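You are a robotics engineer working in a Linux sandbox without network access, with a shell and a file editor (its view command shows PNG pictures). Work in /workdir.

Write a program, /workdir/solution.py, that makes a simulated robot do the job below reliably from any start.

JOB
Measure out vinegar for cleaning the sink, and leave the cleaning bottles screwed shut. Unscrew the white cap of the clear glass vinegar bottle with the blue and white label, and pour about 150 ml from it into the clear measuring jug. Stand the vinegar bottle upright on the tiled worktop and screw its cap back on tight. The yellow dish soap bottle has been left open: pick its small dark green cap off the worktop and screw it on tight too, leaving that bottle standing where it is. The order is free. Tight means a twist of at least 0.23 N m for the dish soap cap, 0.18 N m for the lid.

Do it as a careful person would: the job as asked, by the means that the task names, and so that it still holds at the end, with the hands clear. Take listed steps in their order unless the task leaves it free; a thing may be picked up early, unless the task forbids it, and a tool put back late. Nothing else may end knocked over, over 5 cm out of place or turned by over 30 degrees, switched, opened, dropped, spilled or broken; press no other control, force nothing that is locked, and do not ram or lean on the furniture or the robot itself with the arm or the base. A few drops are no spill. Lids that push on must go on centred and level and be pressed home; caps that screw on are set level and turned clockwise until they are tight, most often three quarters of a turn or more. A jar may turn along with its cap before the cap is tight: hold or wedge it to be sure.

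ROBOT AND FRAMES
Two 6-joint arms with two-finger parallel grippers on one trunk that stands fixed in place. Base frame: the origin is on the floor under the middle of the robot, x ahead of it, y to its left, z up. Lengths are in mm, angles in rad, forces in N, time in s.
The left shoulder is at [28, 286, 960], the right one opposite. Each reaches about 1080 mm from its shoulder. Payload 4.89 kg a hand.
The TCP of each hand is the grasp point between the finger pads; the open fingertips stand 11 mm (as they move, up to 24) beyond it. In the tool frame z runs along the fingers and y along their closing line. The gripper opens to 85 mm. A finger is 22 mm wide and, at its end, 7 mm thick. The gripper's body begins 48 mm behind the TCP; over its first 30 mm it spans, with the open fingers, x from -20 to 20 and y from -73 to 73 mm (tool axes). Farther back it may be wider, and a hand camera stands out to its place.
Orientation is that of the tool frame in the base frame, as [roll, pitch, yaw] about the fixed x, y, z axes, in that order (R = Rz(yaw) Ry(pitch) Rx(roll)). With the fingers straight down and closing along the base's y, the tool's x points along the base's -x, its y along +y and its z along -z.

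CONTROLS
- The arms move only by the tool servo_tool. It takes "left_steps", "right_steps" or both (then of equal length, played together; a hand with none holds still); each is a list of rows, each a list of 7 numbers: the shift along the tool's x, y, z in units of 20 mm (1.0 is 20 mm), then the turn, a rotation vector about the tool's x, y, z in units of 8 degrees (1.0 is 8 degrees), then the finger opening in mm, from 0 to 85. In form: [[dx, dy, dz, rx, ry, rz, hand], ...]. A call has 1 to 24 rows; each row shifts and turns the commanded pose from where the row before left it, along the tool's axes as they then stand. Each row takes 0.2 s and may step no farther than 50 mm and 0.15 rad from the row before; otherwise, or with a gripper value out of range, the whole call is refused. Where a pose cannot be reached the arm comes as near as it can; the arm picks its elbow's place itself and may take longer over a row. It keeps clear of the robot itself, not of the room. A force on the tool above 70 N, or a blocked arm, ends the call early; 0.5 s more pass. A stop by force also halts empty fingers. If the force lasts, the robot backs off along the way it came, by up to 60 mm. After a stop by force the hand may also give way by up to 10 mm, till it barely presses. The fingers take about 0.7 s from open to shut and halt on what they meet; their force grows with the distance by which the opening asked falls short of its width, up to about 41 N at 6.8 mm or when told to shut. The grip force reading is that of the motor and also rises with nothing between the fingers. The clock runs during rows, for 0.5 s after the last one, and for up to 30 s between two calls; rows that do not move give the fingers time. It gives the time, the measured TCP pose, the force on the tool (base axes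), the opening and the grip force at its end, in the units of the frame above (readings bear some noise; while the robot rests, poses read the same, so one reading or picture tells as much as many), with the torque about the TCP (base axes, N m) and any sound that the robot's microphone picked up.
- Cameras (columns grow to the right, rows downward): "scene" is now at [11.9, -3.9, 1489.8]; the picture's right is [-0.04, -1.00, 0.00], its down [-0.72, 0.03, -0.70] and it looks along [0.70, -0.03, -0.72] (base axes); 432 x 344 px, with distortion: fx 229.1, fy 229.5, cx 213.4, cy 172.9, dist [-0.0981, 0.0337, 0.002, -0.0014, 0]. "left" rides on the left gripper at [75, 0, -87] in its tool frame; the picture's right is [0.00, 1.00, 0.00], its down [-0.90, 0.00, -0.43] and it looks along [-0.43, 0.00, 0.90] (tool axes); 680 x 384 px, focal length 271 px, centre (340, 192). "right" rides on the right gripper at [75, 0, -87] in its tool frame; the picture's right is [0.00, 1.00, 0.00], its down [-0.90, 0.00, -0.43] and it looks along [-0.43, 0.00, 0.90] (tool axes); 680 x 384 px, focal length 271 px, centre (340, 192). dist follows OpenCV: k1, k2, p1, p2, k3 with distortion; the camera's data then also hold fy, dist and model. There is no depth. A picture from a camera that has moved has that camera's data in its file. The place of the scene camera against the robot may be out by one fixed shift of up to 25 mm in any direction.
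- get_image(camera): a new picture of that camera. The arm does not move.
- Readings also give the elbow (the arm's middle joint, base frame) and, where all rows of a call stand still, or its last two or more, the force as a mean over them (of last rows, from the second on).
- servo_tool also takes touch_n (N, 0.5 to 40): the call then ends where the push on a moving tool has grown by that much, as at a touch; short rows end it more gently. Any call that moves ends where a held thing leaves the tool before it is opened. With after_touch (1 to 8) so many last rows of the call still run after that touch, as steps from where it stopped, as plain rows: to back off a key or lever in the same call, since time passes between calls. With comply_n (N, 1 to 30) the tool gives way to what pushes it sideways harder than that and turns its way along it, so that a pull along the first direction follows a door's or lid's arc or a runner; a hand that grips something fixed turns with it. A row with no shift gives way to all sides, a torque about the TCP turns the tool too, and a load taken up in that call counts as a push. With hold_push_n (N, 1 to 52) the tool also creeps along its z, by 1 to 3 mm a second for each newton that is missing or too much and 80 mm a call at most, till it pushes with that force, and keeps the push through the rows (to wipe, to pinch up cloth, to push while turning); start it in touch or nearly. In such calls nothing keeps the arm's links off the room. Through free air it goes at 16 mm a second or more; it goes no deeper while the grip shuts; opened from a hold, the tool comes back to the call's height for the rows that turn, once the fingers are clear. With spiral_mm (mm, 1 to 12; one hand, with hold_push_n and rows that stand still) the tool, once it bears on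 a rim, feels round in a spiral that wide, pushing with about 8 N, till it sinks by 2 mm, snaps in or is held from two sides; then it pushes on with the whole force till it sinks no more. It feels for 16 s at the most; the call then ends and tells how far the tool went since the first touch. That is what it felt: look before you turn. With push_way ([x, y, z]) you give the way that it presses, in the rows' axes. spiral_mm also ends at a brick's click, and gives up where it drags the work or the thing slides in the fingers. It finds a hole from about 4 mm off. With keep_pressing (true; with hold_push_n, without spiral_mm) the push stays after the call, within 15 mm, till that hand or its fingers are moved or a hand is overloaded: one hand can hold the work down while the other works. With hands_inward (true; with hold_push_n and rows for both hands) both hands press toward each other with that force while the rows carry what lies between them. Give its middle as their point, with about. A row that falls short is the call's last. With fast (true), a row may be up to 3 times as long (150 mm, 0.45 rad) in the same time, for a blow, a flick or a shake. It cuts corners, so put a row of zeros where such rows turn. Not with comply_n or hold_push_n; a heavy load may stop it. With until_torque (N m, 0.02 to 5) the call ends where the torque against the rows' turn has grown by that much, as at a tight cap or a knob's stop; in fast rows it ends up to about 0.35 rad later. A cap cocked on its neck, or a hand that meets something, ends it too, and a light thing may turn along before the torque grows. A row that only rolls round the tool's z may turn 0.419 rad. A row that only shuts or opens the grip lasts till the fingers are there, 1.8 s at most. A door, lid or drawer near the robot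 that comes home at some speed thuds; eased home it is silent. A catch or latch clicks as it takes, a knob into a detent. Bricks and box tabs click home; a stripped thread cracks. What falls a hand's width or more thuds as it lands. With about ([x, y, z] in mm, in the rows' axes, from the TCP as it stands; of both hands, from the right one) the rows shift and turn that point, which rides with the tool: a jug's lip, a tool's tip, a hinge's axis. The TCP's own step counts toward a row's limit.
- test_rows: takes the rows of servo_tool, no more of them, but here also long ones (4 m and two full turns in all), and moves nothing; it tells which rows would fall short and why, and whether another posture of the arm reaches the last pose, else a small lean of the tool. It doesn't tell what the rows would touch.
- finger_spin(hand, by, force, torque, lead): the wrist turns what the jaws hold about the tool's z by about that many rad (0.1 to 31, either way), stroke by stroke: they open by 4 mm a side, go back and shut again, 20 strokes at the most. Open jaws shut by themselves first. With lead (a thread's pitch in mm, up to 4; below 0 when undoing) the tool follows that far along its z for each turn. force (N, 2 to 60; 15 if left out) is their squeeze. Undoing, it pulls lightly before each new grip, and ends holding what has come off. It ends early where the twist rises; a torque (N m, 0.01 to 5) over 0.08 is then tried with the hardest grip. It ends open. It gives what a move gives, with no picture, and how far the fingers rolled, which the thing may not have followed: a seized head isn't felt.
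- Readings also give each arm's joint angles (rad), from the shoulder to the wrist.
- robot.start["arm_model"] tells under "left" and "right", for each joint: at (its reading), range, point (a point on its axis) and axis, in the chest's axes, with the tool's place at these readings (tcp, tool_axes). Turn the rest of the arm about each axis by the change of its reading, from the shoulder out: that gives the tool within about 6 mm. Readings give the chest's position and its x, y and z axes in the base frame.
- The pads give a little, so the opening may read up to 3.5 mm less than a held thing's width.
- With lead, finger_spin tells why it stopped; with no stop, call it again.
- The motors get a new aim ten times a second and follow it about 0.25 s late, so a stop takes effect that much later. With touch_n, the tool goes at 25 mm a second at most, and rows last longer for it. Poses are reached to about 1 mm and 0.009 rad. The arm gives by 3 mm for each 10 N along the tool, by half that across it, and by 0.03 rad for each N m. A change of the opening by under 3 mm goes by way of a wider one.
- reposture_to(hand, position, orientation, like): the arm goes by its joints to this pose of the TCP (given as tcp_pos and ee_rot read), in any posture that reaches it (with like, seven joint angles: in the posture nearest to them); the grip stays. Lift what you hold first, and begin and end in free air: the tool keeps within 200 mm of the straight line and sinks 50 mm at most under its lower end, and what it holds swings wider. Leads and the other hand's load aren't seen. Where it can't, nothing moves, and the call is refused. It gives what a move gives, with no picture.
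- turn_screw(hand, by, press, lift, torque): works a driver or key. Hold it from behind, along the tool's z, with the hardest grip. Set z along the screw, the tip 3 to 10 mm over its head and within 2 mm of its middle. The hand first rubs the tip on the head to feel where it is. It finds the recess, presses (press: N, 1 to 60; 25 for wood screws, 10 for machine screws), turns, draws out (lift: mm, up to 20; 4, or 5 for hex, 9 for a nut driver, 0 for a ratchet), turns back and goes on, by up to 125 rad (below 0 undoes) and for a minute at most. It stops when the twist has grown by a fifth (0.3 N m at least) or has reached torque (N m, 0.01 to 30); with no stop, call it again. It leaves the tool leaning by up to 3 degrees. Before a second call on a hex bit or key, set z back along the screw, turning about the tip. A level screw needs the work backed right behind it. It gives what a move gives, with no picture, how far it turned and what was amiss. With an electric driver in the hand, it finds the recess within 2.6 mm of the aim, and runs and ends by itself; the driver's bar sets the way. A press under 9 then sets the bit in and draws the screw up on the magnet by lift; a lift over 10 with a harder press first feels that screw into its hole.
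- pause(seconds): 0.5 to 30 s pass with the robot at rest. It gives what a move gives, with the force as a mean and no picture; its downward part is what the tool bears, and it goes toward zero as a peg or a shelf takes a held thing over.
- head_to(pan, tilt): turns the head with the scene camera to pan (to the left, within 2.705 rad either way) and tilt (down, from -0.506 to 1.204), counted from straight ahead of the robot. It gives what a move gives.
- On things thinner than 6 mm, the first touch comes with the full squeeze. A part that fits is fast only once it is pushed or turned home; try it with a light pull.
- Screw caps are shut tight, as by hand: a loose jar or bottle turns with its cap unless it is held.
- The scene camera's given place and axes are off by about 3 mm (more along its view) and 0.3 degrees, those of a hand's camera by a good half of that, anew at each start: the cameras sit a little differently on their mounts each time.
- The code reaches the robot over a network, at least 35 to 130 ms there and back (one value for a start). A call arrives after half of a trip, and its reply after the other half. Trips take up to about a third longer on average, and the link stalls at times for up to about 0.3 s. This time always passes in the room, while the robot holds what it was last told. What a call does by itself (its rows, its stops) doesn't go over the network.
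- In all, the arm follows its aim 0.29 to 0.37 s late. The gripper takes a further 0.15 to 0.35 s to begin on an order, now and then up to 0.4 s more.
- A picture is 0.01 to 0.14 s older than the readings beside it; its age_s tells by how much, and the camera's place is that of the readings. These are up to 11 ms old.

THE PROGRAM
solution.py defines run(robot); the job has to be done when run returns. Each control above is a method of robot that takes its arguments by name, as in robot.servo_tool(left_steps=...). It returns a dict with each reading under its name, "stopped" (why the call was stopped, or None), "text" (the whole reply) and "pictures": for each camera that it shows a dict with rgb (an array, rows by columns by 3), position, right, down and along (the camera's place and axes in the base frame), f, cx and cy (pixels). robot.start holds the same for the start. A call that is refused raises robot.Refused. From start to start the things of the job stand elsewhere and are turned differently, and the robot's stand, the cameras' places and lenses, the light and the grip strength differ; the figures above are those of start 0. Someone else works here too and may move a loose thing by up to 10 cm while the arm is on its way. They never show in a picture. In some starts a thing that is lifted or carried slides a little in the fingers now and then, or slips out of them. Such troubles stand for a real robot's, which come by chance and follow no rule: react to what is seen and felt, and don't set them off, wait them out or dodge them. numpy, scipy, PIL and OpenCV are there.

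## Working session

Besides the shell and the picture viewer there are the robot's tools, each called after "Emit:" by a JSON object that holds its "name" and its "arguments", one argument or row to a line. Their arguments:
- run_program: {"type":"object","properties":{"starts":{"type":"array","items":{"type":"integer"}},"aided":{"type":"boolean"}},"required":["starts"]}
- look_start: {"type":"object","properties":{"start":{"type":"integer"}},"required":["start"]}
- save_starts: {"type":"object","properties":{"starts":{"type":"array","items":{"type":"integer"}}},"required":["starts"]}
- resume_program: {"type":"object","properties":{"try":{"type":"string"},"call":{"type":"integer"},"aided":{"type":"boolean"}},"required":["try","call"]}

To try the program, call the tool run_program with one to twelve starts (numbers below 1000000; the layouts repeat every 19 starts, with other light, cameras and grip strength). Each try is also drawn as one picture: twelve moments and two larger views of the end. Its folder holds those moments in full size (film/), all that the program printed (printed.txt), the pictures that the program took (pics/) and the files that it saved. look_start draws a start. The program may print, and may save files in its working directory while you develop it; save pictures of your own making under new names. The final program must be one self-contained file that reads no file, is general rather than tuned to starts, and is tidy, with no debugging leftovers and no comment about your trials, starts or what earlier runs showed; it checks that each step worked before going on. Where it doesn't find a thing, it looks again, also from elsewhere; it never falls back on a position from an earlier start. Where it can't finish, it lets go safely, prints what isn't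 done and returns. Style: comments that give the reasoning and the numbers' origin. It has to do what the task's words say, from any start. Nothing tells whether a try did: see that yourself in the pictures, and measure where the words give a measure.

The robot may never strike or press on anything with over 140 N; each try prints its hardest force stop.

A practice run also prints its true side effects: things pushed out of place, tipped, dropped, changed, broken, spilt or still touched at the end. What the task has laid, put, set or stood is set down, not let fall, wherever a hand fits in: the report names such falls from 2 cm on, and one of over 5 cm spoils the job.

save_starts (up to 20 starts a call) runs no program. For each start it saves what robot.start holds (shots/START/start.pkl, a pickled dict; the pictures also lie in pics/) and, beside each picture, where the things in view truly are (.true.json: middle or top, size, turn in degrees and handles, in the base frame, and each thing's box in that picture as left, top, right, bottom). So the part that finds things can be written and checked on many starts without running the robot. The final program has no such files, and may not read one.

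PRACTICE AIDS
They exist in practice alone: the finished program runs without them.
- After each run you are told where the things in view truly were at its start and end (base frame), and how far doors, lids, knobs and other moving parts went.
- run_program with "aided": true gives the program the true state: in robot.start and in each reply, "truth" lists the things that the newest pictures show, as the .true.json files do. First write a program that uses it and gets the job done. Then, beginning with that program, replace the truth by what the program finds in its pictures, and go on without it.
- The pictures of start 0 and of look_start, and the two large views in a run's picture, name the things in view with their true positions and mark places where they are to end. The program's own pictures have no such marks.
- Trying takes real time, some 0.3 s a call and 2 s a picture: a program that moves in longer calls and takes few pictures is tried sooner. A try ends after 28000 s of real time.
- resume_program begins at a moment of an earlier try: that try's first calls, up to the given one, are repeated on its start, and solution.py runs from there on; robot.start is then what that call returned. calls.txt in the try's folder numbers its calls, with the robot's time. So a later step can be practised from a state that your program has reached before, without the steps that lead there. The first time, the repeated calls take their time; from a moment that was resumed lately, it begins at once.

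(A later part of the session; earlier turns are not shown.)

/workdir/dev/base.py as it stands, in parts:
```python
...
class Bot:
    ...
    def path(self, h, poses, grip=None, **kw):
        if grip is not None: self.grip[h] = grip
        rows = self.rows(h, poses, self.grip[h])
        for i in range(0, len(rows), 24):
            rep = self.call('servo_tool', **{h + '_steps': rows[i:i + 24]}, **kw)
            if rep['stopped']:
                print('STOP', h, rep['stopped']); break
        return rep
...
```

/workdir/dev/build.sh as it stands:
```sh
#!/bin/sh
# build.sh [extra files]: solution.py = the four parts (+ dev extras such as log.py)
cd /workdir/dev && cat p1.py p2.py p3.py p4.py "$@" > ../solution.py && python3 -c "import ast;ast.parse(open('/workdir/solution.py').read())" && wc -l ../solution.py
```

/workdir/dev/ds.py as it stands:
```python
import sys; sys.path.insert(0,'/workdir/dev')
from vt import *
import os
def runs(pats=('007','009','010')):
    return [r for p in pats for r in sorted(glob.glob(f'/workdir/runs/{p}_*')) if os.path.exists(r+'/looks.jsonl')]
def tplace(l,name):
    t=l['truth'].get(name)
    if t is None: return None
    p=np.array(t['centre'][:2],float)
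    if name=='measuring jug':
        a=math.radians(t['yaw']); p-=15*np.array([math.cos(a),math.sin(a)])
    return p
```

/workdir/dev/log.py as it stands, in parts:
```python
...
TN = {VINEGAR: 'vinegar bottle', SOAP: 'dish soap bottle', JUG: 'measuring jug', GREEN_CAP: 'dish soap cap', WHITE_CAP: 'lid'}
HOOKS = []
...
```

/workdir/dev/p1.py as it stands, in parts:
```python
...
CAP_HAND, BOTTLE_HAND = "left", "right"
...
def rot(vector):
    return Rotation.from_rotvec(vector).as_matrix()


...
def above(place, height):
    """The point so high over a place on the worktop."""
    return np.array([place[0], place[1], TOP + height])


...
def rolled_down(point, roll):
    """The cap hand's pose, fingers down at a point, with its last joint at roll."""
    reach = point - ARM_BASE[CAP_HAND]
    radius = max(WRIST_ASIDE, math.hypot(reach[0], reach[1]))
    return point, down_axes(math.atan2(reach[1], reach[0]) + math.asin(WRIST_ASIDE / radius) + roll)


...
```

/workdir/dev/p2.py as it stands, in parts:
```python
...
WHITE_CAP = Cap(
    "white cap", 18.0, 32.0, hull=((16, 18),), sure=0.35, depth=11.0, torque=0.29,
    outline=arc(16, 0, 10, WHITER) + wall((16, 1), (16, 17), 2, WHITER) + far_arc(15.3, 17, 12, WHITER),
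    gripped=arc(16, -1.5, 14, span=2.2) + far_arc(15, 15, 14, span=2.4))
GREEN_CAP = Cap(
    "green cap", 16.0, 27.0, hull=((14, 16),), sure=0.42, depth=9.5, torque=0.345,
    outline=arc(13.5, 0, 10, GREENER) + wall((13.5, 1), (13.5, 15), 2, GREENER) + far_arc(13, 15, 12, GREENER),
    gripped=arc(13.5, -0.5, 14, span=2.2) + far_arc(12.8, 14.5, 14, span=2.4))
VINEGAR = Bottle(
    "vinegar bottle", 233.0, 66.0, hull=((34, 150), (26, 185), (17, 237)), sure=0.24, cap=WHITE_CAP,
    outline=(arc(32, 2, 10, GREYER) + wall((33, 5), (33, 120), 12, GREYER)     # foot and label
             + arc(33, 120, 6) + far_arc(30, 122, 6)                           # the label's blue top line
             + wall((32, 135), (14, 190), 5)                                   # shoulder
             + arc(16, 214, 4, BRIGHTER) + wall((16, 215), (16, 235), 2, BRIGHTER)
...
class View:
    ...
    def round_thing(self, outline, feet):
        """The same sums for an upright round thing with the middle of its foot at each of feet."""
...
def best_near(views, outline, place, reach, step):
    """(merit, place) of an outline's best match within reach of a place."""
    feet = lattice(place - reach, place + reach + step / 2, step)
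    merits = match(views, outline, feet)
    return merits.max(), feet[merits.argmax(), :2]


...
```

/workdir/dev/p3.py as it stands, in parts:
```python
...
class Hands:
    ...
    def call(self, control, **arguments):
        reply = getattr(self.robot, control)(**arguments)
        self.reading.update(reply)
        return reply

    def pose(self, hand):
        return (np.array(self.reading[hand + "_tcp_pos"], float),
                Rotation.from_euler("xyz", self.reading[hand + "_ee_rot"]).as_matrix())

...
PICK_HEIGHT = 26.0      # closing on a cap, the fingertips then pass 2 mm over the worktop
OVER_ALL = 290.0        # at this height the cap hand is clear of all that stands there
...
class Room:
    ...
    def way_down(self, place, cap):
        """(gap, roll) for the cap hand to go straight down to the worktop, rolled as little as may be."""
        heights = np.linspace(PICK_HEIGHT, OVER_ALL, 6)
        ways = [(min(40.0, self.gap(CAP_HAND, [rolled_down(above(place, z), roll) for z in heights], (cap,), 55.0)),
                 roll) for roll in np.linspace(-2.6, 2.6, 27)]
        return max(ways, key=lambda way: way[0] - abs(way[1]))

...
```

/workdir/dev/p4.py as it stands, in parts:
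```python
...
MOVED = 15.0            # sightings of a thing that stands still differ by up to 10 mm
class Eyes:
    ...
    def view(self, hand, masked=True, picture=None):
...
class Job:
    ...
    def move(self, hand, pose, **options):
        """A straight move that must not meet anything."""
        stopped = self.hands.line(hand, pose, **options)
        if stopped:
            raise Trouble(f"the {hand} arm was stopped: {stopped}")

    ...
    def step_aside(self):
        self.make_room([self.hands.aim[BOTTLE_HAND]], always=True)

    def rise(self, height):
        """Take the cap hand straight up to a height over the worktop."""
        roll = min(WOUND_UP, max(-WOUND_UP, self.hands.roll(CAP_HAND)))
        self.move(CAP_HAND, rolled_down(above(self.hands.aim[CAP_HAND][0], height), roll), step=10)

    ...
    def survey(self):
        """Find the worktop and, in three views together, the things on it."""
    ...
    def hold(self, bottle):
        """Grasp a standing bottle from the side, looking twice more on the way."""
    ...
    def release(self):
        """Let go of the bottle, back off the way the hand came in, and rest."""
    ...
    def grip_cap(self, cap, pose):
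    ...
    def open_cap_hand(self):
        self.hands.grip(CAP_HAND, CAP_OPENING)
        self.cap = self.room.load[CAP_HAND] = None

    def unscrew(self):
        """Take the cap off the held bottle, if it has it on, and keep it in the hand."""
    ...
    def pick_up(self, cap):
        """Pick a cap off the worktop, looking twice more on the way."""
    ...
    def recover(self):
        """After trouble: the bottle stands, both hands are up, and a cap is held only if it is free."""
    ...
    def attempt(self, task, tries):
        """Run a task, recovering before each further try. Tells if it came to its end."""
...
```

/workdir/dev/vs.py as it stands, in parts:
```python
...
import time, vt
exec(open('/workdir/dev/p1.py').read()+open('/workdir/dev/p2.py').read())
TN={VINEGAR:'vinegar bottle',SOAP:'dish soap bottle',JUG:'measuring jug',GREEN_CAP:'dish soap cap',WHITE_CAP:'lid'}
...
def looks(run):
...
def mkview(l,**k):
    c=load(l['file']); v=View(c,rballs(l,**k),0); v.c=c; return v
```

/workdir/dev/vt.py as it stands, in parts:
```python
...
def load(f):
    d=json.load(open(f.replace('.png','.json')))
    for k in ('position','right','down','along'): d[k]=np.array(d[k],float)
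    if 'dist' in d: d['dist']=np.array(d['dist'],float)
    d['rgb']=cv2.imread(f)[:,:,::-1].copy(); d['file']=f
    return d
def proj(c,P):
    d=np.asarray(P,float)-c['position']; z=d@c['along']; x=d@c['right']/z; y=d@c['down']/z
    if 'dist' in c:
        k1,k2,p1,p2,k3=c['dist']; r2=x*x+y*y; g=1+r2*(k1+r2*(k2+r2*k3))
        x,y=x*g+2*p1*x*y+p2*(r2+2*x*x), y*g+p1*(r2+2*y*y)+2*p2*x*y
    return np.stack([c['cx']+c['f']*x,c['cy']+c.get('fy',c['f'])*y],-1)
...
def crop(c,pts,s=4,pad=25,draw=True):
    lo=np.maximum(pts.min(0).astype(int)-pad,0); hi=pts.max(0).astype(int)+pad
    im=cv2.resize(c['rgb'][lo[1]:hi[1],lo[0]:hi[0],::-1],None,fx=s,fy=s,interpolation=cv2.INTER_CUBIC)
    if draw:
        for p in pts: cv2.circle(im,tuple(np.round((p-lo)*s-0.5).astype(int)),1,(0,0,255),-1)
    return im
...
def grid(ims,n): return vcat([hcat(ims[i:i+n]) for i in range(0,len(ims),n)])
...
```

```bash
cd /workdir; for r in 012_start73 012_start88; do echo "#### $r"; grep -v '^\s*$' runs/$r/printed.txt | cut -c1-170; done
```

```text
#### 012_start73
== 0 0.0 survey
   loc 8 dish soap bottle 3 True 0.7 [683.5 347.5]  
   loc 8 vinegar bottle 3 True 0.55 [568.  64.]  
   loc 8 measuring jug 3 True 0.28 [569.  -73.5]  (None, None)
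   loc 8 green cap 3 True 0.78 [533. 252.]  
== 8 13.5 search_measuring jug
   loc 11 measuring jug 3 True 0.28 [567.  -74.5]  (None, None)
   worktop 450.0 726.0 None
== 11 29.1 hold_vinegar bottle
   grasp vinegar bottle []
Trouble: there is no room to grasp the vinegar bottle
== 11 29.1 recover
== 11 29.1 hold_vinegar bottle
   grasp vinegar bottle []
Trouble: there is no room to grasp the vinegar bottle
== 11 29.1 recover
== 11 29.1 hold_vinegar bottle
   grasp vinegar bottle []
Trouble: there is no room to grasp the vinegar bottle
== 11 29.1 recover
== 11 29.1 lay_down
== 11 29.1 pick_up_dish soap cap
   loc 16 green cap 1 True 0.59 [532.5 251. ]  
   loc 18 green cap 1 True 0.61 [531.5 250.5]  
== 24 60.1 hold_dish soap bottle
   grasp dish soap bottle [[21.8  23.3   0.3   0.05]]
   loc 26 dish soap bottle 1 True 0.61 [680.5 344.5]  
   loc 29 dish soap bottle 1 True 0.66 [682. 345.]  
== 36 84.8 seat_cap
   top dish soap bottle True [[681.4, 346.5], [677.6, 347.2]]  [[0.67, 0.68], [0.0, 0.01]]
   reach 27.0 0.58 None
   >> 47 106.8 servo_tool ['stopped in row 12 (left hand): the force on the tool changed by as much as was asked; the commanded ']
   sunk 10.6 [-0.2 -0.1]
== 47 106.8 tighten_cap
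   >> 49 114.9 servo_tool ['stopped in row 15 (left hand): the torque grew by the amount asked; the commanded pose is now the me']
   >> 50 128.0 finger_spin ['fingers rolled: 0.122', 'strokes: 2', 'stopped: the twist at the wrist rose to the torque asked for']
   roll -1.911 40.5
   top dish soap bottle False [[679.3, 347.4]]  [[0.02], [0.64]]
== 61 151.3 recover
== 61 151.3 lay_down
Poured 0 ml by weight. Not done: the jug has not got 150 ml of vinegar
cpu 13 calls 62 time 154.2
#### 012_start88
== 0 0.0 survey
   loc 8 dish soap bottle 3 True 0.66 [765.  269.5]  
   loc 8 vinegar bottle 3 True 0.35 [623.   -2.5]  
   loc 8 measuring jug 3 True 0.32 [ 606. -422.]  (192, None)
   loc 8 green cap 3 True 0.58 [580.5 150. ]  
   worktop 502.0 622.0 None
== 8 13.2 hold_vinegar bottle
   grasp vinegar bottle [[ 56.   105.32   0.5    0.2 ]]
   loc 10 vinegar bottle 1 True 0.51 [621.5  -2.5]  
   loc 13 vinegar bottle 1 True 0.5 [622.   -2.5]  
== 20 43.2 unscrew
   top vinegar bottle False [[625.1, -3.6], [622.1, -2.1]]  [[0.09, 0.09], [0.53, 0.63]]
   >> 30 81.7 finger_spin ['fingers rolled: -5.428', 'strokes: 3', 'stopped: it has come off its thread and is still held']
   roll 2.719 31.7
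== 31 84.1 search_measuring jug
   loc 34 measuring jug 1 True 0.35 [ 604.5 -420.5]  (192, None)
   weigh 30 0.0 0 6.48
== 36 126.0 pour
   way (np.float64(0.15000000000000013), 1)
   >> 37 128.7 servo_tool ['heard: thud', 'stopped in row 10 (left hand): the held thing left the tool; the commanded pose is now the measured ']
Trouble: the left arm was stopped: stopped in row 10 (left hand): the held thing left the tool; the commanded pose is now the measured one
== 37 128.7 recover
   place (array([627., -25.]), 0.5)
   >> 41 137.6 servo_tool ['stopped in row 18 (right hand): the force on the tool changed by as much as was asked; the commanded']
== 51 152.3 hold_vinegar bottle
   grasp vinegar bottle [[ 56.   109.06   0.5    0.2 ]]
   loc 53 vinegar bottle 1 True 0.48 [626.5 -24.8]  
   loc 56 vinegar bottle 1 True 0.52 [626.  -25.8]  
== 63 173.7 unscrew
   top vinegar bottle True [[628.7, -23.9], [628.4, -24.2]]  [[0.46, 0.58], [0.29, 0.34]]
== 68 185.3 search_measuring jug
   loc 70 measuring jug 1 True 0.38 [ 603.5 -421.5]  (192, None)
   weigh 30 0.0 -2 6.48
== 72 223.0 pour
   way (np.float64(0.15000000000000013), 1)
== 74 232.3 search_measuring jug
   loc 76 measuring jug 1 True 0.32 [ 604.  -421.5]  (192, None)
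   weigh 3 82.0 -8 6.48
   weigh 3 84.0 -7 6.48
   weigh 3 86.0 30 6.48
   weigh 15 89.0 124 6.48
   weigh 15 89.6 131 6.48
   weigh 15 90.1 149 6.48
   weigh 30 90.1 146 6.48
   place (array([628.575, -24.025]), 0.5)
   >> 98 383.5 servo_tool ['stopped in row 17 (right hand): the force on the tool changed by as much as was asked; the commanded']
== 102 388.2 lay_down
== 102 388.2 hold_vinegar bottle
== 102 388.2 unscrew
   top vinegar bottle True [[631.7, -21.9], [631.7, -22.2]]  [[0.49, 0.52], [0.28, 0.31]]
== 107 400.2 pick_up_lid
== 115 412.7 search_lid
   loc 118 white cap 1 False 0.33 [877.5 333. ]  
   loc 118 white cap 1 False 0.33 [877.5 333. ]  
   loc 120 white cap 2 False 0.33 [877.5 333. ]  
   loc 120 white cap 1 False 0.27 [ 835.5 -595. ]  
   loc 122 white cap 3 False 0.33 [877.5 333. ]  
   loc 122 white cap 1 False 0.2 [ 793. -515.]  
   loc 124 white cap 3 False 0.24 [944. -50.]  
   loc 124 white cap 1 False 0.18 [ 939.  -509.5]  
Trouble: the white cap is not to be found standing on the worktop
== 124 438.0 recover
== 124 438.0 lay_down
== 124 438.0 hold_vinegar bottle
   grasp vinegar bottle [[ 56.   109.96   0.5    0.2 ]]
   loc 128 vinegar bottle 1 True 0.5 [629.2 -22. ]  
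   loc 131 vinegar bottle 1 True 0.47 [631.7 -21.5]  
== 138 468.6 unscrew
   top vinegar bottle True [[631.8, -22.3], [631.8, -22.0]]  [[0.49, 0.53], [0.29, 0.32]]
== 143 480.7 pick_up_lid
== 151 493.1 search_lid
   loc 154 white cap 1 False 0.32 [877.5 333. ]  
   loc 154 white cap 1 False 0.32 [877.5 333. ]  
   loc 156 white cap 2 False 0.32 [877.5 333. ]  
   loc 156 white cap 1 False 0.27 [ 839.  -593.5]  
   loc 158 white cap 3 False 0.32 [877.5 333. ]  
   loc 158 white cap 1 False 0.2 [ 813.5 -134.5]  
   loc 160 white cap 3 False 0.22 [943.5 -50. ]  
   loc 160 white cap 1 False 0.18 [ 939.  -509.5]  
Trouble: the white cap is not to be found standing on the worktop
== 160 519.1 recover
== 160 519.1 lay_down
== 160 519.1 hold_vinegar bottle
   grasp vinegar bottle [[ 56.   109.79   0.5    0.2 ]]
   loc 164 vinegar bottle 1 True 0.49 [629.8 -21.7]  
   loc 167 vinegar bottle 1 True 0.47 [629.4 -22.7]  
== 174 550.1 unscrew
   top vinegar bottle True [[632.0, -22.2], [632.0, -22.2]]  [[0.49, 0.54], [0.29, 0.32]]
== 179 562.0 pick_up_lid
== 187 574.7 search_lid
   loc 190 white cap 1 False 0.32 [877. 333.]  
   loc 190 white cap 1 False 0.32 [877. 333.]  
   loc 192 white cap 2 False 0.32 [877. 333.]  
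   loc 192 white cap 1 False 0.27 [ 836.5 -594.5]  
   loc 194 white cap 3 False 0.32 [877. 333.]  
   loc 194 white cap 1 False 0.21 [ 792.5 -514. ]  
   loc 196 white cap 3 False 0.27 [944. -50.]  
   loc 196 white cap 1 False 0.18 [ 940. -510.]  
Trouble: the white cap is not to be found standing on the worktop
== 196 600.6 recover
== 196 600.6 lay_down
== 196 600.6 pick_up_dish soap cap
   loc 201 green cap 1 True 0.56 [580.5 149.5]  
   loc 203 green cap 1 True 0.61 [580.  150.5]  
== 212 633.5 hold_dish soap bottle
   grasp dish soap bottle [[44.16 47.16  0.2   0.05]]
   loc 214 dish soap bottle 1 True 0.64 [763.5 270.5]  
   loc 217 dish soap bottle 1 True 0.69 [764. 270.]  
== 224 656.1 seat_cap
   top dish soap bottle True [[764.8, 269.0], [766.0, 268.8]]  [[0.66, 0.71], [0.0, 0.03]]
   reach 24.5 0.6 None
   >> 234 674.1 servo_tool ['stopped in row 6 (left hand): the force on the tool changed by as much as was asked; the commanded p']
   sunk 9.7 [ 0.4 -0.3]
== 235 676.3 tighten_cap
   >> 237 684.1 servo_tool ['stopped in row 15 (left hand): the torque grew by the amount asked; the commanded pose is now the me']
   >> 238 696.6 finger_spin ['fingers rolled: 0.157', 'strokes: 2', 'stopped: the twist at the wrist rose to the torque asked for']
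   roll -1.904 40.9
   top dish soap bottle False [[765.6, 268.7]]  [[0.03], [0.61]]
== 249 719.2 recover
== 249 719.2 lay_down
Poured 146 ml by weight. Not done: the vinegar bottle is not screwed shut
cpu 45 calls 250 time 721.9
```

```bash
cd /workdir && cat > dev/sum.sh <<'E'
#!/bin/sh
# short digest of runs
for r in "$@"; do echo "#### $r"; grep -E 'Trouble|SHIFTED|MOVED|CRASH|Error|False 0|Poured|sunk|first touch|search|weigh 30' $r/printed.txt | cut -c1-130 | tr '\n' ';' | sed 's/  */ /g'; echo; done
E
chmod +x dev/sum.sh; dev/sum.sh runs/012_start{58,72,74,59}
```

```text
#### runs/012_start58
== 35 98.2 search_measuring jug; weigh 30 0.0 0 6.5;== 43 151.8 search_measuring jug; weigh 30 90.2 149 6.5; sunk 11.4 [0. 0.5]; >> 132 451.7 servo_tool ['the left tool went since the first touch: [2.0, 0.8, -9.6]', 'stopped in row 8 (left hand): it sank a; sunk 8.1 [0.9 0.7];Poured 149 ml by weight. All done.;
#### runs/012_start72
== 35 96.6 search_measuring jug; weigh 30 0.0 0 6.43;== 43 149.6 search_measuring jug; weigh 30 90.7 155 6.43; sunk 9.1 [-1. 0.8]; >> 129 430.2 servo_tool ['the left tool went since the first touch: [-2.8, 0.7, -9.7]', 'stopped in row 8 (left hand): it sank ; sunk 10.1 [-2.7 1. ];Poured 155 ml by weight. All done.;
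#### runs/012_start74
== 31 93.4 search_measuring jug; weigh 30 0.0 0 6.44;== 39 146.8 search_measuring jug; weigh 30 90.9 159 6.44; >> 74 319.5 servo_tool ['the left tool went since the first touch: [5.8, -0.4, 0.3]']; sunk 10.7 [ 5.6 -0.5]; sunk 9.4 [-0.4 -0.5];Poured 159 ml by weight. All done.;
#### runs/012_start59
== 32 91.0 search_measuring jug; weigh 30 0.0 0 6.44;== 39 142.0 search_measuring jug; weigh 30 90.3 144 6.44; >> 78 287.5 servo_tool ['the left tool went since the first touch: [-1.3, 1.3, -11.3]', 'stopped in row 8 (left hand): it sank ; sunk 10.0 [-0.9 2. ]; sunk 5.7 [ 0. -0.5];Poured 144 ml by weight. All done.;
```

View /workdir/runs/012_start88/film.png

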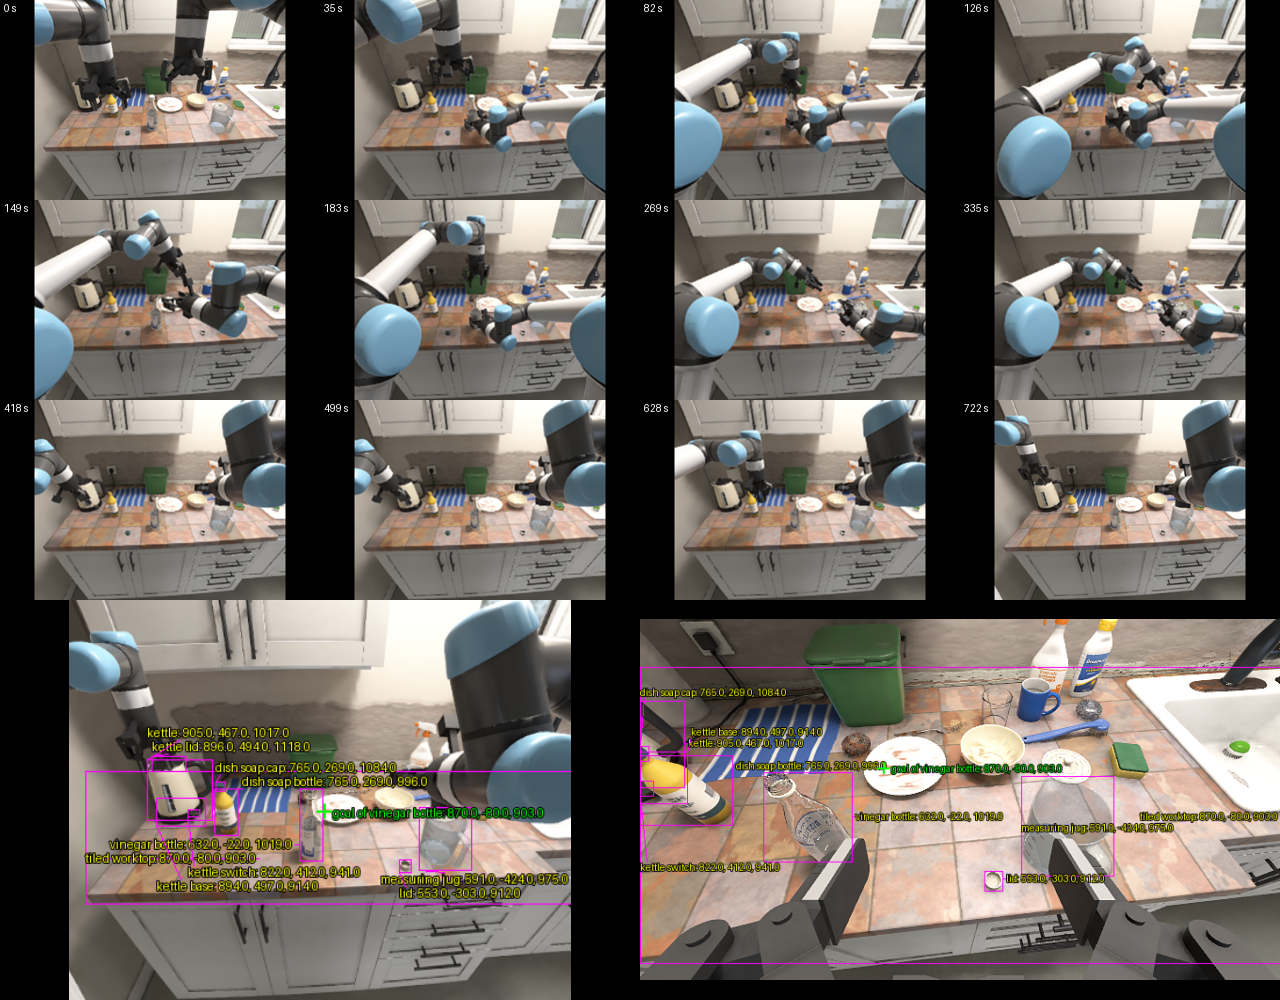

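```bash
cd /workdir && cat > /tmp/a.py <<'E'
import sys; sys.path.insert(0,'/workdir/dev')
from vs import *
L=looks('runs/012_start88'); ims=[]; p=np.array([553.,-303])
for l in L:
    if l['n']<34 or l['n']>130: continue
    c=load(l['file']); uv=proj(c,above(p,9)); 
    if not(10<uv[0]<670 and 10<uv[1]<374): print(l['n'],l['tag'],'out',l['pose']['left'][0].round()); continue
    v=mkview(l); print(l['n'],l['tag'],l['cam'],l['pose']['left'][0].round(),best_near([v],WHITE_CAP.outline,p,8,1),v.round_thing(WHITE_CAP.outline,above(p,0)[None])[:,0].round(2))
    im=crop(c,uv[None],s=4,pad=30,draw=False); cv2.putText(im,str(l['n']),(5,20),0,.7,(0,0,255),2); ims.append(im)
cv2.imwrite('/tmp/a.png',grid(ims,5))
E
python3 /tmp/a.py
```

```text
34 search_measuring jug out [ 595. -265. 1183.]
51 recover right [ 606. -141. 1260.] (np.float64(0.27583589316945134), array([ 556., -304.])) [1.   0.5  1.   0.16]
53 hold_vinegar bottle out [ 606. -141. 1260.]
54 hold_vinegar bottle left [ 606. -141. 1260.] (np.float64(0.2330451987421165), array([ 552., -311.])) [ 1.    0.69  1.   -0.71]
56 hold_vinegar bottle out [ 606. -141. 1260.]
65 unscrew left [ 626.  -28. 1212.] (np.float64(0.07033935831409756), array([ 556., -311.])) [ 1.    0.63  1.   -0.61]
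68 unscrew left [ 626.  -29. 1211.] (np.float64(0.158507470053721), array([ 547., -310.])) [ 1.    0.58  1.   -0.27]
70 search_measuring jug out [ 590. -218. 1246.]
76 search_measuring jug left [ 666. -156. 1174.] (np.float64(0.1487088949251323), array([ 548., -311.])) [ 1.    0.61  1.   -0.63]
78 pour left [ 666. -156. 1174.] (np.float64(0.1620381123393102), array([ 549., -310.])) [ 1.    0.6   1.   -0.65]
104 unscrew left [ 628.  -27. 1208.] (np.float64(0.1450594554093735), array([ 556., -310.])) [ 1.    0.64  1.   -0.53]
107 unscrew left [ 628.  -27. 1210.] (np.float64(0.1554524751639244), array([ 548., -311.])) [ 1.    0.53  1.   -0.24]
113 pick_up_lid right [ 628.  -27. 1210.] (np.float64(0.26197834576610896), array([ 556., -304.])) [1.   0.46 1.   0.17]
118 search_lid out [ 567.  365. 1154.]
120 search_lid left [ 718.  119. 1154.] (np.float64(1.5442486288894036e-06), array([ 561., -310.])) [ 0.02  0.01  0.02 -0.02]
122 search_lid left [ 672. -135. 1155.] (np.float64(0.10304987955920937), array([ 548., -311.])) [ 1.    0.67  1.   -0.76]
124 search_lid out [ 639. -345. 1117.]
128 hold_vinegar bottle out [ 652.  378. 1217.]
129 hold_vinegar bottle out [ 652.  378. 1217.]
```

View /tmp/a.png

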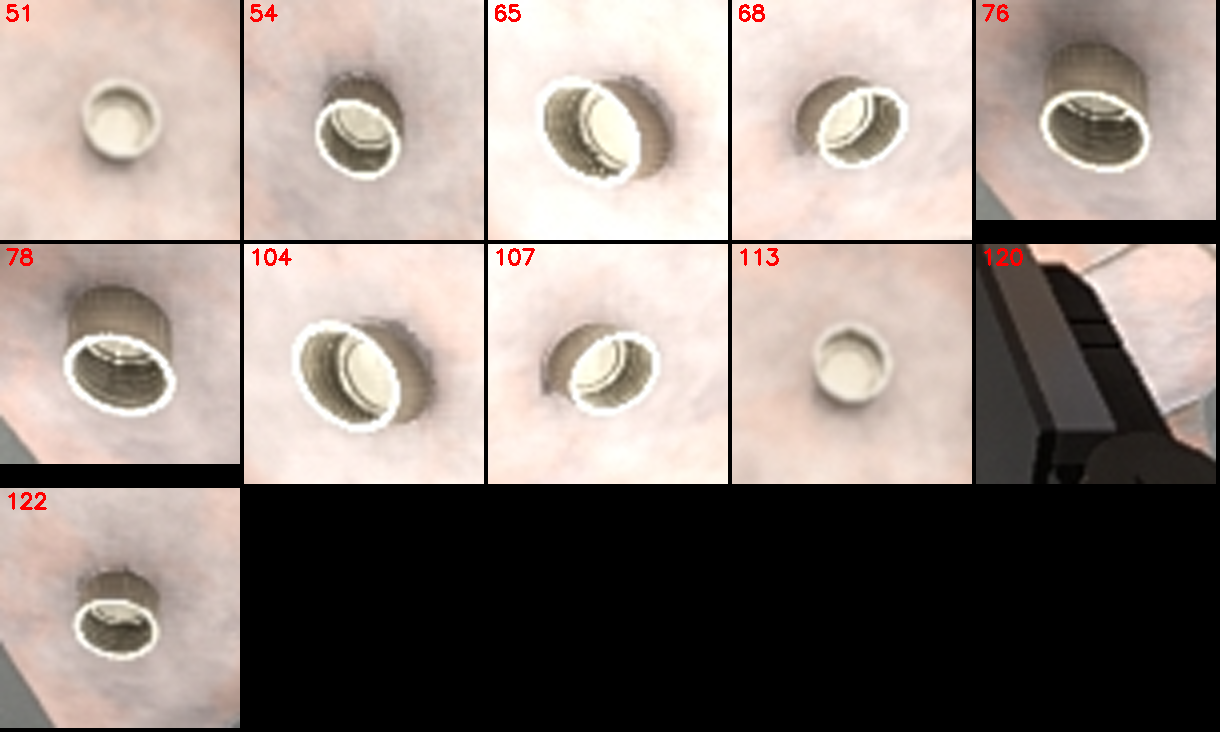

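```bash
cd /workdir && cat > dev/x1.py <<'E'

# experiment: drop caps, look at them
def exp(job, S, truth):
    h, room, eyes = job.hands, job.room, job.eyes
    rng = np.random.default_rng(int(abs(h.pose('left')[0][0]) * 10))
    def state(cap):
        t = truth[TN[cap]]; return t
    def drops(cap, n):
        for i in range(n):
            spot = np.array([room.front + 130, room.left_end - 330.])
            job.go(CAP_HAND, rolled_down(above(spot + [0, -70], 310), rng.uniform(-1, 1)))
            lean = 0.0 if i < n - 1 else 0.6
            p, R = h.aim[CAP_HAND]; R = R @ rot([0, lean, 0]); job.move(CAP_HAND, (p, R))
            rows = [[*(R.T @ [0, 18, 0] / 20).tolist(), 0, 0, 0, 0 if k < 1 else 45] for k in range(8)]
            h.call('servo_tool', left_steps=rows); h.aim[CAP_HAND] = h.pose(CAP_HAND)
            job.open_cap_hand()
            job.move(CAP_HAND, rolled_down(above(spot, 300), 0.0))
            S['tag'] = 'far_' + TN[cap]; eyes.view(CAP_HAND); eyes.view(BOTTLE_HAND)
            t = state(cap); print('DROP', cap.name, lean, spot, t)
            place = np.array(t['centre'][:2], float)
            if t['centre'][2] < 900: return
            room.places[cap] = place
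            gap, roll = room.way_down(place, cap)
            if gap < 8: print('no way'); return
            job.go(CAP_HAND, rolled_down(above(place, OVER_ALL), roll)); eyes.view(CAP_HAND)
            job.move(CAP_HAND, rolled_down(above(place, 65), roll)); S['tag'] = 'near_' + TN[cap]; eyes.view(CAP_HAND)
            if i < n - 1:
                job.grip_cap(cap, rolled_down(above(place, PICK_HEIGHT), roll))
            job.rise(OVER_ALL)
    def go():
        job.survey()
        job.hold(VINEGAR); job.unscrew(); job.step_aside(); job.release()
        job.attempt(lambda: drops(WHITE_CAP, 4), 1); job.recover()
        job.pick_up(GREEN_CAP)
        job.attempt(lambda: drops(GREEN_CAP, 4), 1)
    job.run = go
HOOKS.append(exp)
E
dev/build.sh log.py x1.py
```

```text
1380 ../solution.py
```

Emit:
{"name": "run_program", "arguments": {
  "starts": [57,76,95],
  "aided": true
}}

```text
start 57: the program ran to its end; ended at 372 s after 192 calls; force stops 0; side effects: dish soap/cap tipped; vinegar/cap on the floor; vinegar/cap was dropped, not set down; dish soap/cap was dropped, not set down; picture: runs/013_start57/film.png
truly, at the start (base frame, mm): vinegar bottle middle [594.0, -32.0, 1019.0], turned -110.0 degrees; measuring jug middle [591.0, -341.0, 975.0], turned -105.0 degrees; tiled worktop top [820.0, -30.0, 903.0], turned -90.0 degrees; dish soap bottle middle [751.0, 108.0, 996.0], turned 129.0 degrees; lid middle [594.0, -32.0, 1130.0], turned -110.0 degrees; dish soap cap middle [530.0, 200.0, 911.0], turned -90.0 degrees
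truly, at the end (base frame, mm): vinegar bottle middle [594.0, -31.0, 1019.0], turned -108.0 degrees; measuring jug middle [591.0, -341.0, 975.0], turned -105.0 degrees; tiled worktop top [820.0, -30.0, 903.0], turned -90.0 degrees; dish soap bottle middle [751.0, 108.0, 996.0], turned 129.0 degrees; dish soap cap middle [463.0, 245.0, 917.0], turned -21.0 degrees
truly, parts that move: kettle lid turns from 0 (shut) to 82 (open) degrees: -0 at the start, -0 to -0 on the way, -0 at the end; kettle switch turns from 0 (shut) to 14 (open) degrees: 0 at the start, 0 to 0 on the way, 0 at the end; food waste caddy lid turns from 0 (shut) to 108 (open) degrees: -0 at the start, -0 to -0 on the way, -0 at the end

start 76: the program ran to its end; ended at 80 s after 27 calls; force stops 0; side effects: none; picture: runs/013_start76/film.png
truly, at the start (base frame, mm): vinegar bottle middle [594.0, -32.0, 1019.0], turned -110.0 degrees; measuring jug middle [591.0, -341.0, 975.0], turned -105.0 degrees; tiled worktop top [820.0, -30.0, 903.0], turned -90.0 degrees; dish soap bottle middle [751.0, 108.0, 996.0], turned 129.0 degrees; lid middle [594.0, -32.0, 1130.0], turned -110.0 degrees; dish soap cap middle [530.0, 200.0, 911.0], turned -90.0 degrees
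truly, at the end (base frame, mm): vinegar bottle middle [594.0, -32.0, 1019.0], turned -110.0 degrees; measuring jug middle [591.0, -341.0, 975.0], turned -105.0 degrees; tiled worktop top [820.0, -30.0, 903.0], turned -90.0 degrees; dish soap bottle middle [751.0, 108.0, 996.0], turned 129.0 degrees; lid middle [594.0, -32.0, 1130.0], turned -110.0 degrees; cereal bowl middle [800.0, -300.0, 937.0], turned -90.0 degrees; rubber sink stopper middle [775.0, -490.0, 917.0], turned -90.0 degrees; side plate middle [810.0, -90.0, 913.0], turned -90.0 degrees
truly, parts that move: kettle lid turns from 0 (shut) to 82 (open) degrees: -0 at the start, -0 to -0 on the way, -0 at the end; kettle switch turns from 0 (shut) to 14 (open) degrees: 0 at the start, 0 to 0 on the way, 0 at the end

start 95: the program ran to its end; ended at 324 s after 163 calls; force stops 0; side effects: dish soap/cap tipped; dish soap/cap on the floor; vinegar/cap on the floor; dish soap/cap was dropped, not set down; vinegar/cap was dropped, not set down; picture: runs/013_start95/film.png
truly, at the start (base frame, mm): vinegar bottle middle [594.0, -32.0, 1019.0], turned -110.0 degrees; measuring jug middle [591.0, -341.0, 975.0], turned -105.0 degrees; tiled worktop top [820.0, -30.0, 903.0], turned -90.0 degrees; dish soap bottle middle [751.0, 108.0, 996.0], turned 129.0 degrees; lid middle [594.0, -32.0, 1130.0], turned -110.0 degrees; dish soap cap middle [530.0, 200.0, 911.0], turned -90.0 degrees
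truly, at the end (base frame, mm): vinegar bottle middle [594.0, -31.0, 1019.0], turned -108.0 degrees; measuring jug middle [591.0, -341.0, 975.0], turned -105.0 degrees; tiled worktop top [820.0, -30.0, 903.0], turned -90.0 degrees; dish soap bottle middle [751.0, 108.0, 996.0], turned 129.0 degrees; kettle lid middle [846.0, 544.0, 1118.0], turned to -0.0 degrees (shut 0.0, open 82.0); kettle switch middle [772.0, 462.0, 941.0], turned to 0.0 degrees (shut 0.0, open 14.0); kettle middle [855.0, 517.0, 1017.0], turned -70.0 degrees; kettle base middle [844.0, 547.0, 914.0], turned -70.0 degrees
truly, parts that move: kettle lid turns from 0 (shut) to 82 (open) degrees: -0 at the start, -0 to -0 on the way, -0 at the end; kettle switch turns from 0 (shut) to 14 (open) degrees: 0 at the start, 0 to 0 on the way, 0 at the end
```

```bash
cd /workdir; grep -hE 'DROP|Trouble|no way' runs/013_start{57,95}/printed.txt | cut -c1-260; grep -v '^\s*$' runs/013_start76/printed.txt | cut -c1-200
```

```text
DROP white cap 0.0 [578. 340.] {'name': 'lid', 'centre': [710.0, 247.0, 912.0], 'size': [32.0, 32.0, 18.0], 'yaw': -17.0, 'tilt': 180, 'foot_top_z': [903.0, 921.0]}
DROP white cap 0.0 [578. 340.] {'name': 'lid', 'centre': [579.0, 313.0, 912.0], 'size': [32.0, 32.0, 18.0], 'yaw': -5.0, 'tilt': 180, 'foot_top_z': [903.0, 921.0]}
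DROP white cap 0.0 [578. 340.] {'name': 'lid', 'centre': [572.0, 401.0, 912.0], 'size': [32.0, 32.0, 18.0], 'yaw': -5.0, 'tilt': 180, 'foot_top_z': [903.0, 921.0]}
DROP white cap 0.6 [578. 340.] {'name': 'lid', 'centre': [567.0, 268.0, 1199.0], 'size': [32.0, 32.0, 18.0], 'yaw': -16.0, 'tilt': 146, 'foot_top_z': [1181.0, 1218.0]}
DROP green cap 0.0 [578. 340.] {'name': 'dish soap cap', 'centre': [578.0, 311.0, 911.0], 'size': [27.0, 27.0, 16.0], 'yaw': -82.0, 'tilt': 0, 'foot_top_z': [903.0, 919.0]}
DROP green cap 0.0 [578. 340.] {'name': 'dish soap cap', 'centre': [579.0, 318.0, 911.0], 'size': [27.0, 27.0, 16.0], 'yaw': 171.0, 'tilt': 0, 'foot_top_z': [903.0, 919.0]}
DROP green cap 0.0 [578. 340.] {'name': 'dish soap cap', 'centre': [577.0, 322.0, 911.0], 'size': [27.0, 27.0, 16.0], 'yaw': 88.0, 'tilt': 0, 'foot_top_z': [903.0, 919.0]}
DROP green cap 0.6 [578. 340.] {'name': 'dish soap cap', 'centre': [463.0, 245.0, 917.0], 'size': [27.0, 27.0, 16.0], 'yaw': -21.0, 'tilt': 90, 'foot_top_z': [902.0, 931.0]}
DROP white cap 0.0 [582. 342.] {'name': 'lid', 'centre': [579.0, 317.0, 912.0], 'size': [32.0, 32.0, 18.0], 'yaw': 94.0, 'tilt': 0, 'foot_top_z': [903.0, 921.0]}
DROP white cap 0.0 [582. 342.] {'name': 'lid', 'centre': [604.0, 342.0, 912.0], 'size': [32.0, 32.0, 18.0], 'yaw': -122.0, 'tilt': 180, 'foot_top_z': [903.0, 921.0]}
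DROP white cap 0.0 [582. 342.] {'name': 'lid', 'centre': [568.0, 381.0, 912.0], 'size': [32.0, 32.0, 18.0], 'yaw': 136.0, 'tilt': 0, 'foot_top_z': [903.0, 921.0]}
DROP white cap 0.6 [582. 342.] {'name': 'lid', 'centre': [575.0, 278.0, 1200.0], 'size': [32.0, 32.0, 18.0], 'yaw': 88.0, 'tilt': 34, 'foot_top_z': [1180.0, 1220.0]}
DROP green cap 0.0 [582. 342.] {'name': 'dish soap cap', 'centre': [581.0, 326.0, 911.0], 'size': [27.0, 27.0, 16.0], 'yaw': -149.0, 'tilt': 0, 'foot_top_z': [903.0, 919.0]}
DROP green cap 0.0 [582. 342.] {'name': 'dish soap cap', 'centre': [585.0, 310.0, 911.0], 'size': [27.0, 27.0, 16.0], 'yaw': 161.0, 'tilt': 0, 'foot_top_z': [903.0, 919.0]}
DROP green cap 0.0 [582. 342.] {'name': 'dish soap cap', 'centre': [583.0, 271.0, 1188.0], 'size': [27.0, 27.0, 16.0], 'yaw': 111.0, 'tilt': 0, 'foot_top_z': [1180.0, 1196.0]}
no way
== 0 0.0 survey
   loc 8 dish soap bottle 3 True 0.52 [750.5 108. ] err [-0.5  0. ] 
   loc 8 vinegar bottle 3 False 0.18 [589. -33.] err [-5. -1.] 
   loc 8 measuring jug 3 True 0.23 [ 593. -327.] err [-1.9 -0.5] (None, -105.0)
   loc 8 green cap 3 True 0.59 [528.5 201.5] err [-1.5  1.5] 
== 8 12.7 search_vinegar bottle
   loc 10 vinegar bottle 3 False 0.22 [591. -30.] err [-3.  2.] 
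   loc 10 vinegar bottle 1 False 0.18 [592.  -35.5] err [-2.  -3.5] 
   loc 12 vinegar bottle 3 False 0.22 [592.5 -35.5] err [-1.5 -3.5] 
   loc 12 vinegar bottle 1 False 0.22 [592.5 -37. ] err [-1.5 -5. ] 
   loc 14 vinegar bottle 3 False 0.19 [591.  -33.5] err [-3.  -1.5] 
   loc 14 vinegar bottle 1 False 0.1 [741. -90.] err [147. -58.] 
   loc 16 vinegar bottle 3 False 0.16 [590.5 -34. ] err [-3.5 -2. ] 
   loc 16 vinegar bottle 1 False 0.06 [ 583.5 -222. ] err [ -10.5 -190. ] 
== 16 47.5 search_measuring jug
   loc 18 measuring jug 3 True 0.29 [ 594.  -325.5] err [-0.9  1. ] (None, -105.0)
   worktop 448.0 678.0 [820.0, -30.0, 903.0]
== 18 53.7 hold_vinegar bottle
== 18 53.7 search_vinegar bottle
   loc 21 vinegar bottle 1 False 0.19 [592. -37.] err [-2. -5.] 
   loc 21 vinegar bottle 1 False 0.19 [592. -37.] err [-2. -5.] 
   loc 23 vinegar bottle 2 False 0.21 [592.5 -37.5] err [-1.5 -5.5] 
   loc 23 vinegar bottle 1 False 0.19 [592. -38.] err [-2. -6.] 
   loc 25 vinegar bottle 3 False 0.18 [591.  -33.5] err [-3.  -1.5] 
   loc 25 vinegar bottle 1 False 0.11 [538.5 -91.5] err [-55.5 -59.5] 
   loc 27 vinegar bottle 3 False 0.16 [590.5 -34. ] err [-3.5 -2. ] 
   loc 27 vinegar bottle 1 False 0.06 [ 583.  -222.5] err [ -11.  -190.5] 
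CRASH Traceback (most recent call last):
  File "solution.py", line 1340, in run
    try: job.run()
         ~~~~~~~^^
  File "solution.py", line 1375, in go
    job.hold(VINEGAR); job.unscrew(); job.step_aside(); job.release()
    ~~~~~~~~^^^^^^^^^
  File "solution.py", line 1310, in g
    try: r = f(*a, **k)
             ~^^^^^^^^^
  File "solution.py", line 942, in hold
    self.find(bottle)
    ~~~~~~~~~^^^^^^^^
  File "solution.py", line 900, in find
    raise Trouble(f"the {thing.name} is not to be found standing on the worktop")
<run_path>.Trouble: the vinegar bottle is not to be found standing on the worktop
cpu 37 calls 27 time 80.4
```

```bash
cd /workdir && cat > /tmp/a.py <<'E'
import sys; sys.path.insert(0,'/workdir/dev')
from vs import *
for r in ('013_start76','013_start57','013_start95'):
  L=looks('runs/'+r); ims=[]
  for l in L[:7 if r[-2:]=='76' else 3]:
    v=mkview(l); p=tplace(l,TN[VINEGAR]); m,q=best_near([v],VINEGAR.outline,p,8,1)
    print(l['n'],l['cam'],round(m,2),v.round_thing(VINEGAR.outline,above(q,0)[None])[:,0].round(2), [ (v.round_thing(VINEGAR.outline[a:b],above(q,0)[None])[[1,3],0].round(1).tolist()) for a,b in ((0,10),(10,34),(34,46),(46,56),(56,70))])
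    ims.append(v.c['rgb'][:,:,::-1])
  if r[-2:]=='76': cv2.imwrite('/tmp/a.png',grid(ims[:6],2))
E
python3 /tmp/a.py
```

```text
2 left 0.12 [1.   0.53 0.69 0.05] [[0.7, 0.9], [0.6, -0.3], [0.5, 0.0], [0.6, 0.0], [0.2, 0.1]]
7 right 0.49 [0.77 0.51 0.46 0.37] [[0.0, 0.0], [0.4, 0.5], [0.6, 0.0], [0.8, 0.0], [0.8, 0.9]]
8 left 0.2 [1.   0.46 0.69 0.24] [[0.7, 1.0], [0.4, 0.5], [0.5, 0.0], [0.6, 0.0], [0.3, -0.4]]
10 left 0.18 [1.   0.47 0.69 0.18] [[0.6, 1.0], [0.7, 0.0], [0.4, 0.0], [0.3, 0.0], [0.2, 0.2]]
12 left 0.22 [0.88 0.5  0.57 0.16] [[0.6, 0.8], [0.6, 0.2], [0.4, 0.0], [0.6, 0.0], [0.2, -0.0]]
14 left 0.11 [0.47 0.16 0.24 0.08] [[0.0, 0.0], [0.1, -0.1], [0.1, 0.0], [-0.1, 0.0], [0.7, 0.5]]
16 left 0.0 [0. 0. 0. 0.] [[0.0, 0.0], [0.0, 0.0], [0.0, 0.0], [0.0, 0.0], [0.0, 0.0]]
2 left 0.18 [1.   0.5  0.69 0.18] [[0.6, 0.9], [0.5, 0.0], [0.5, 0.0], [0.6, 0.0], [0.3, 0.2]]
7 right 0.5 [0.75 0.5  0.43 0.37] [[0.0, 0.0], [0.4, 0.6], [0.6, 0.0], [0.8, 0.0], [0.7, 0.9]]
8 left 0.27 [1.   0.46 0.69 0.36] [[0.8, 1.0], [0.5, 0.6], [0.4, 0.0], [0.3, 0.0], [0.3, 0.0]]
2 left 0.28 [1.   0.57 0.69 0.29] [[0.7, 0.9], [0.6, 0.3], [0.5, 0.0], [0.6, 0.0], [0.5, 0.3]]
7 right 0.52 [0.72 0.51 0.41 0.36] [[0.0, 0.0], [0.4, 0.5], [0.6, 0.0], [0.8, 0.0], [0.7, 1.0]]
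8 left 0.26 [1.   0.48 0.68 0.33] [[0.8, 1.0], [0.5, 0.6], [0.4, 0.0], [0.5, 0.0], [0.3, -0.1]]
```

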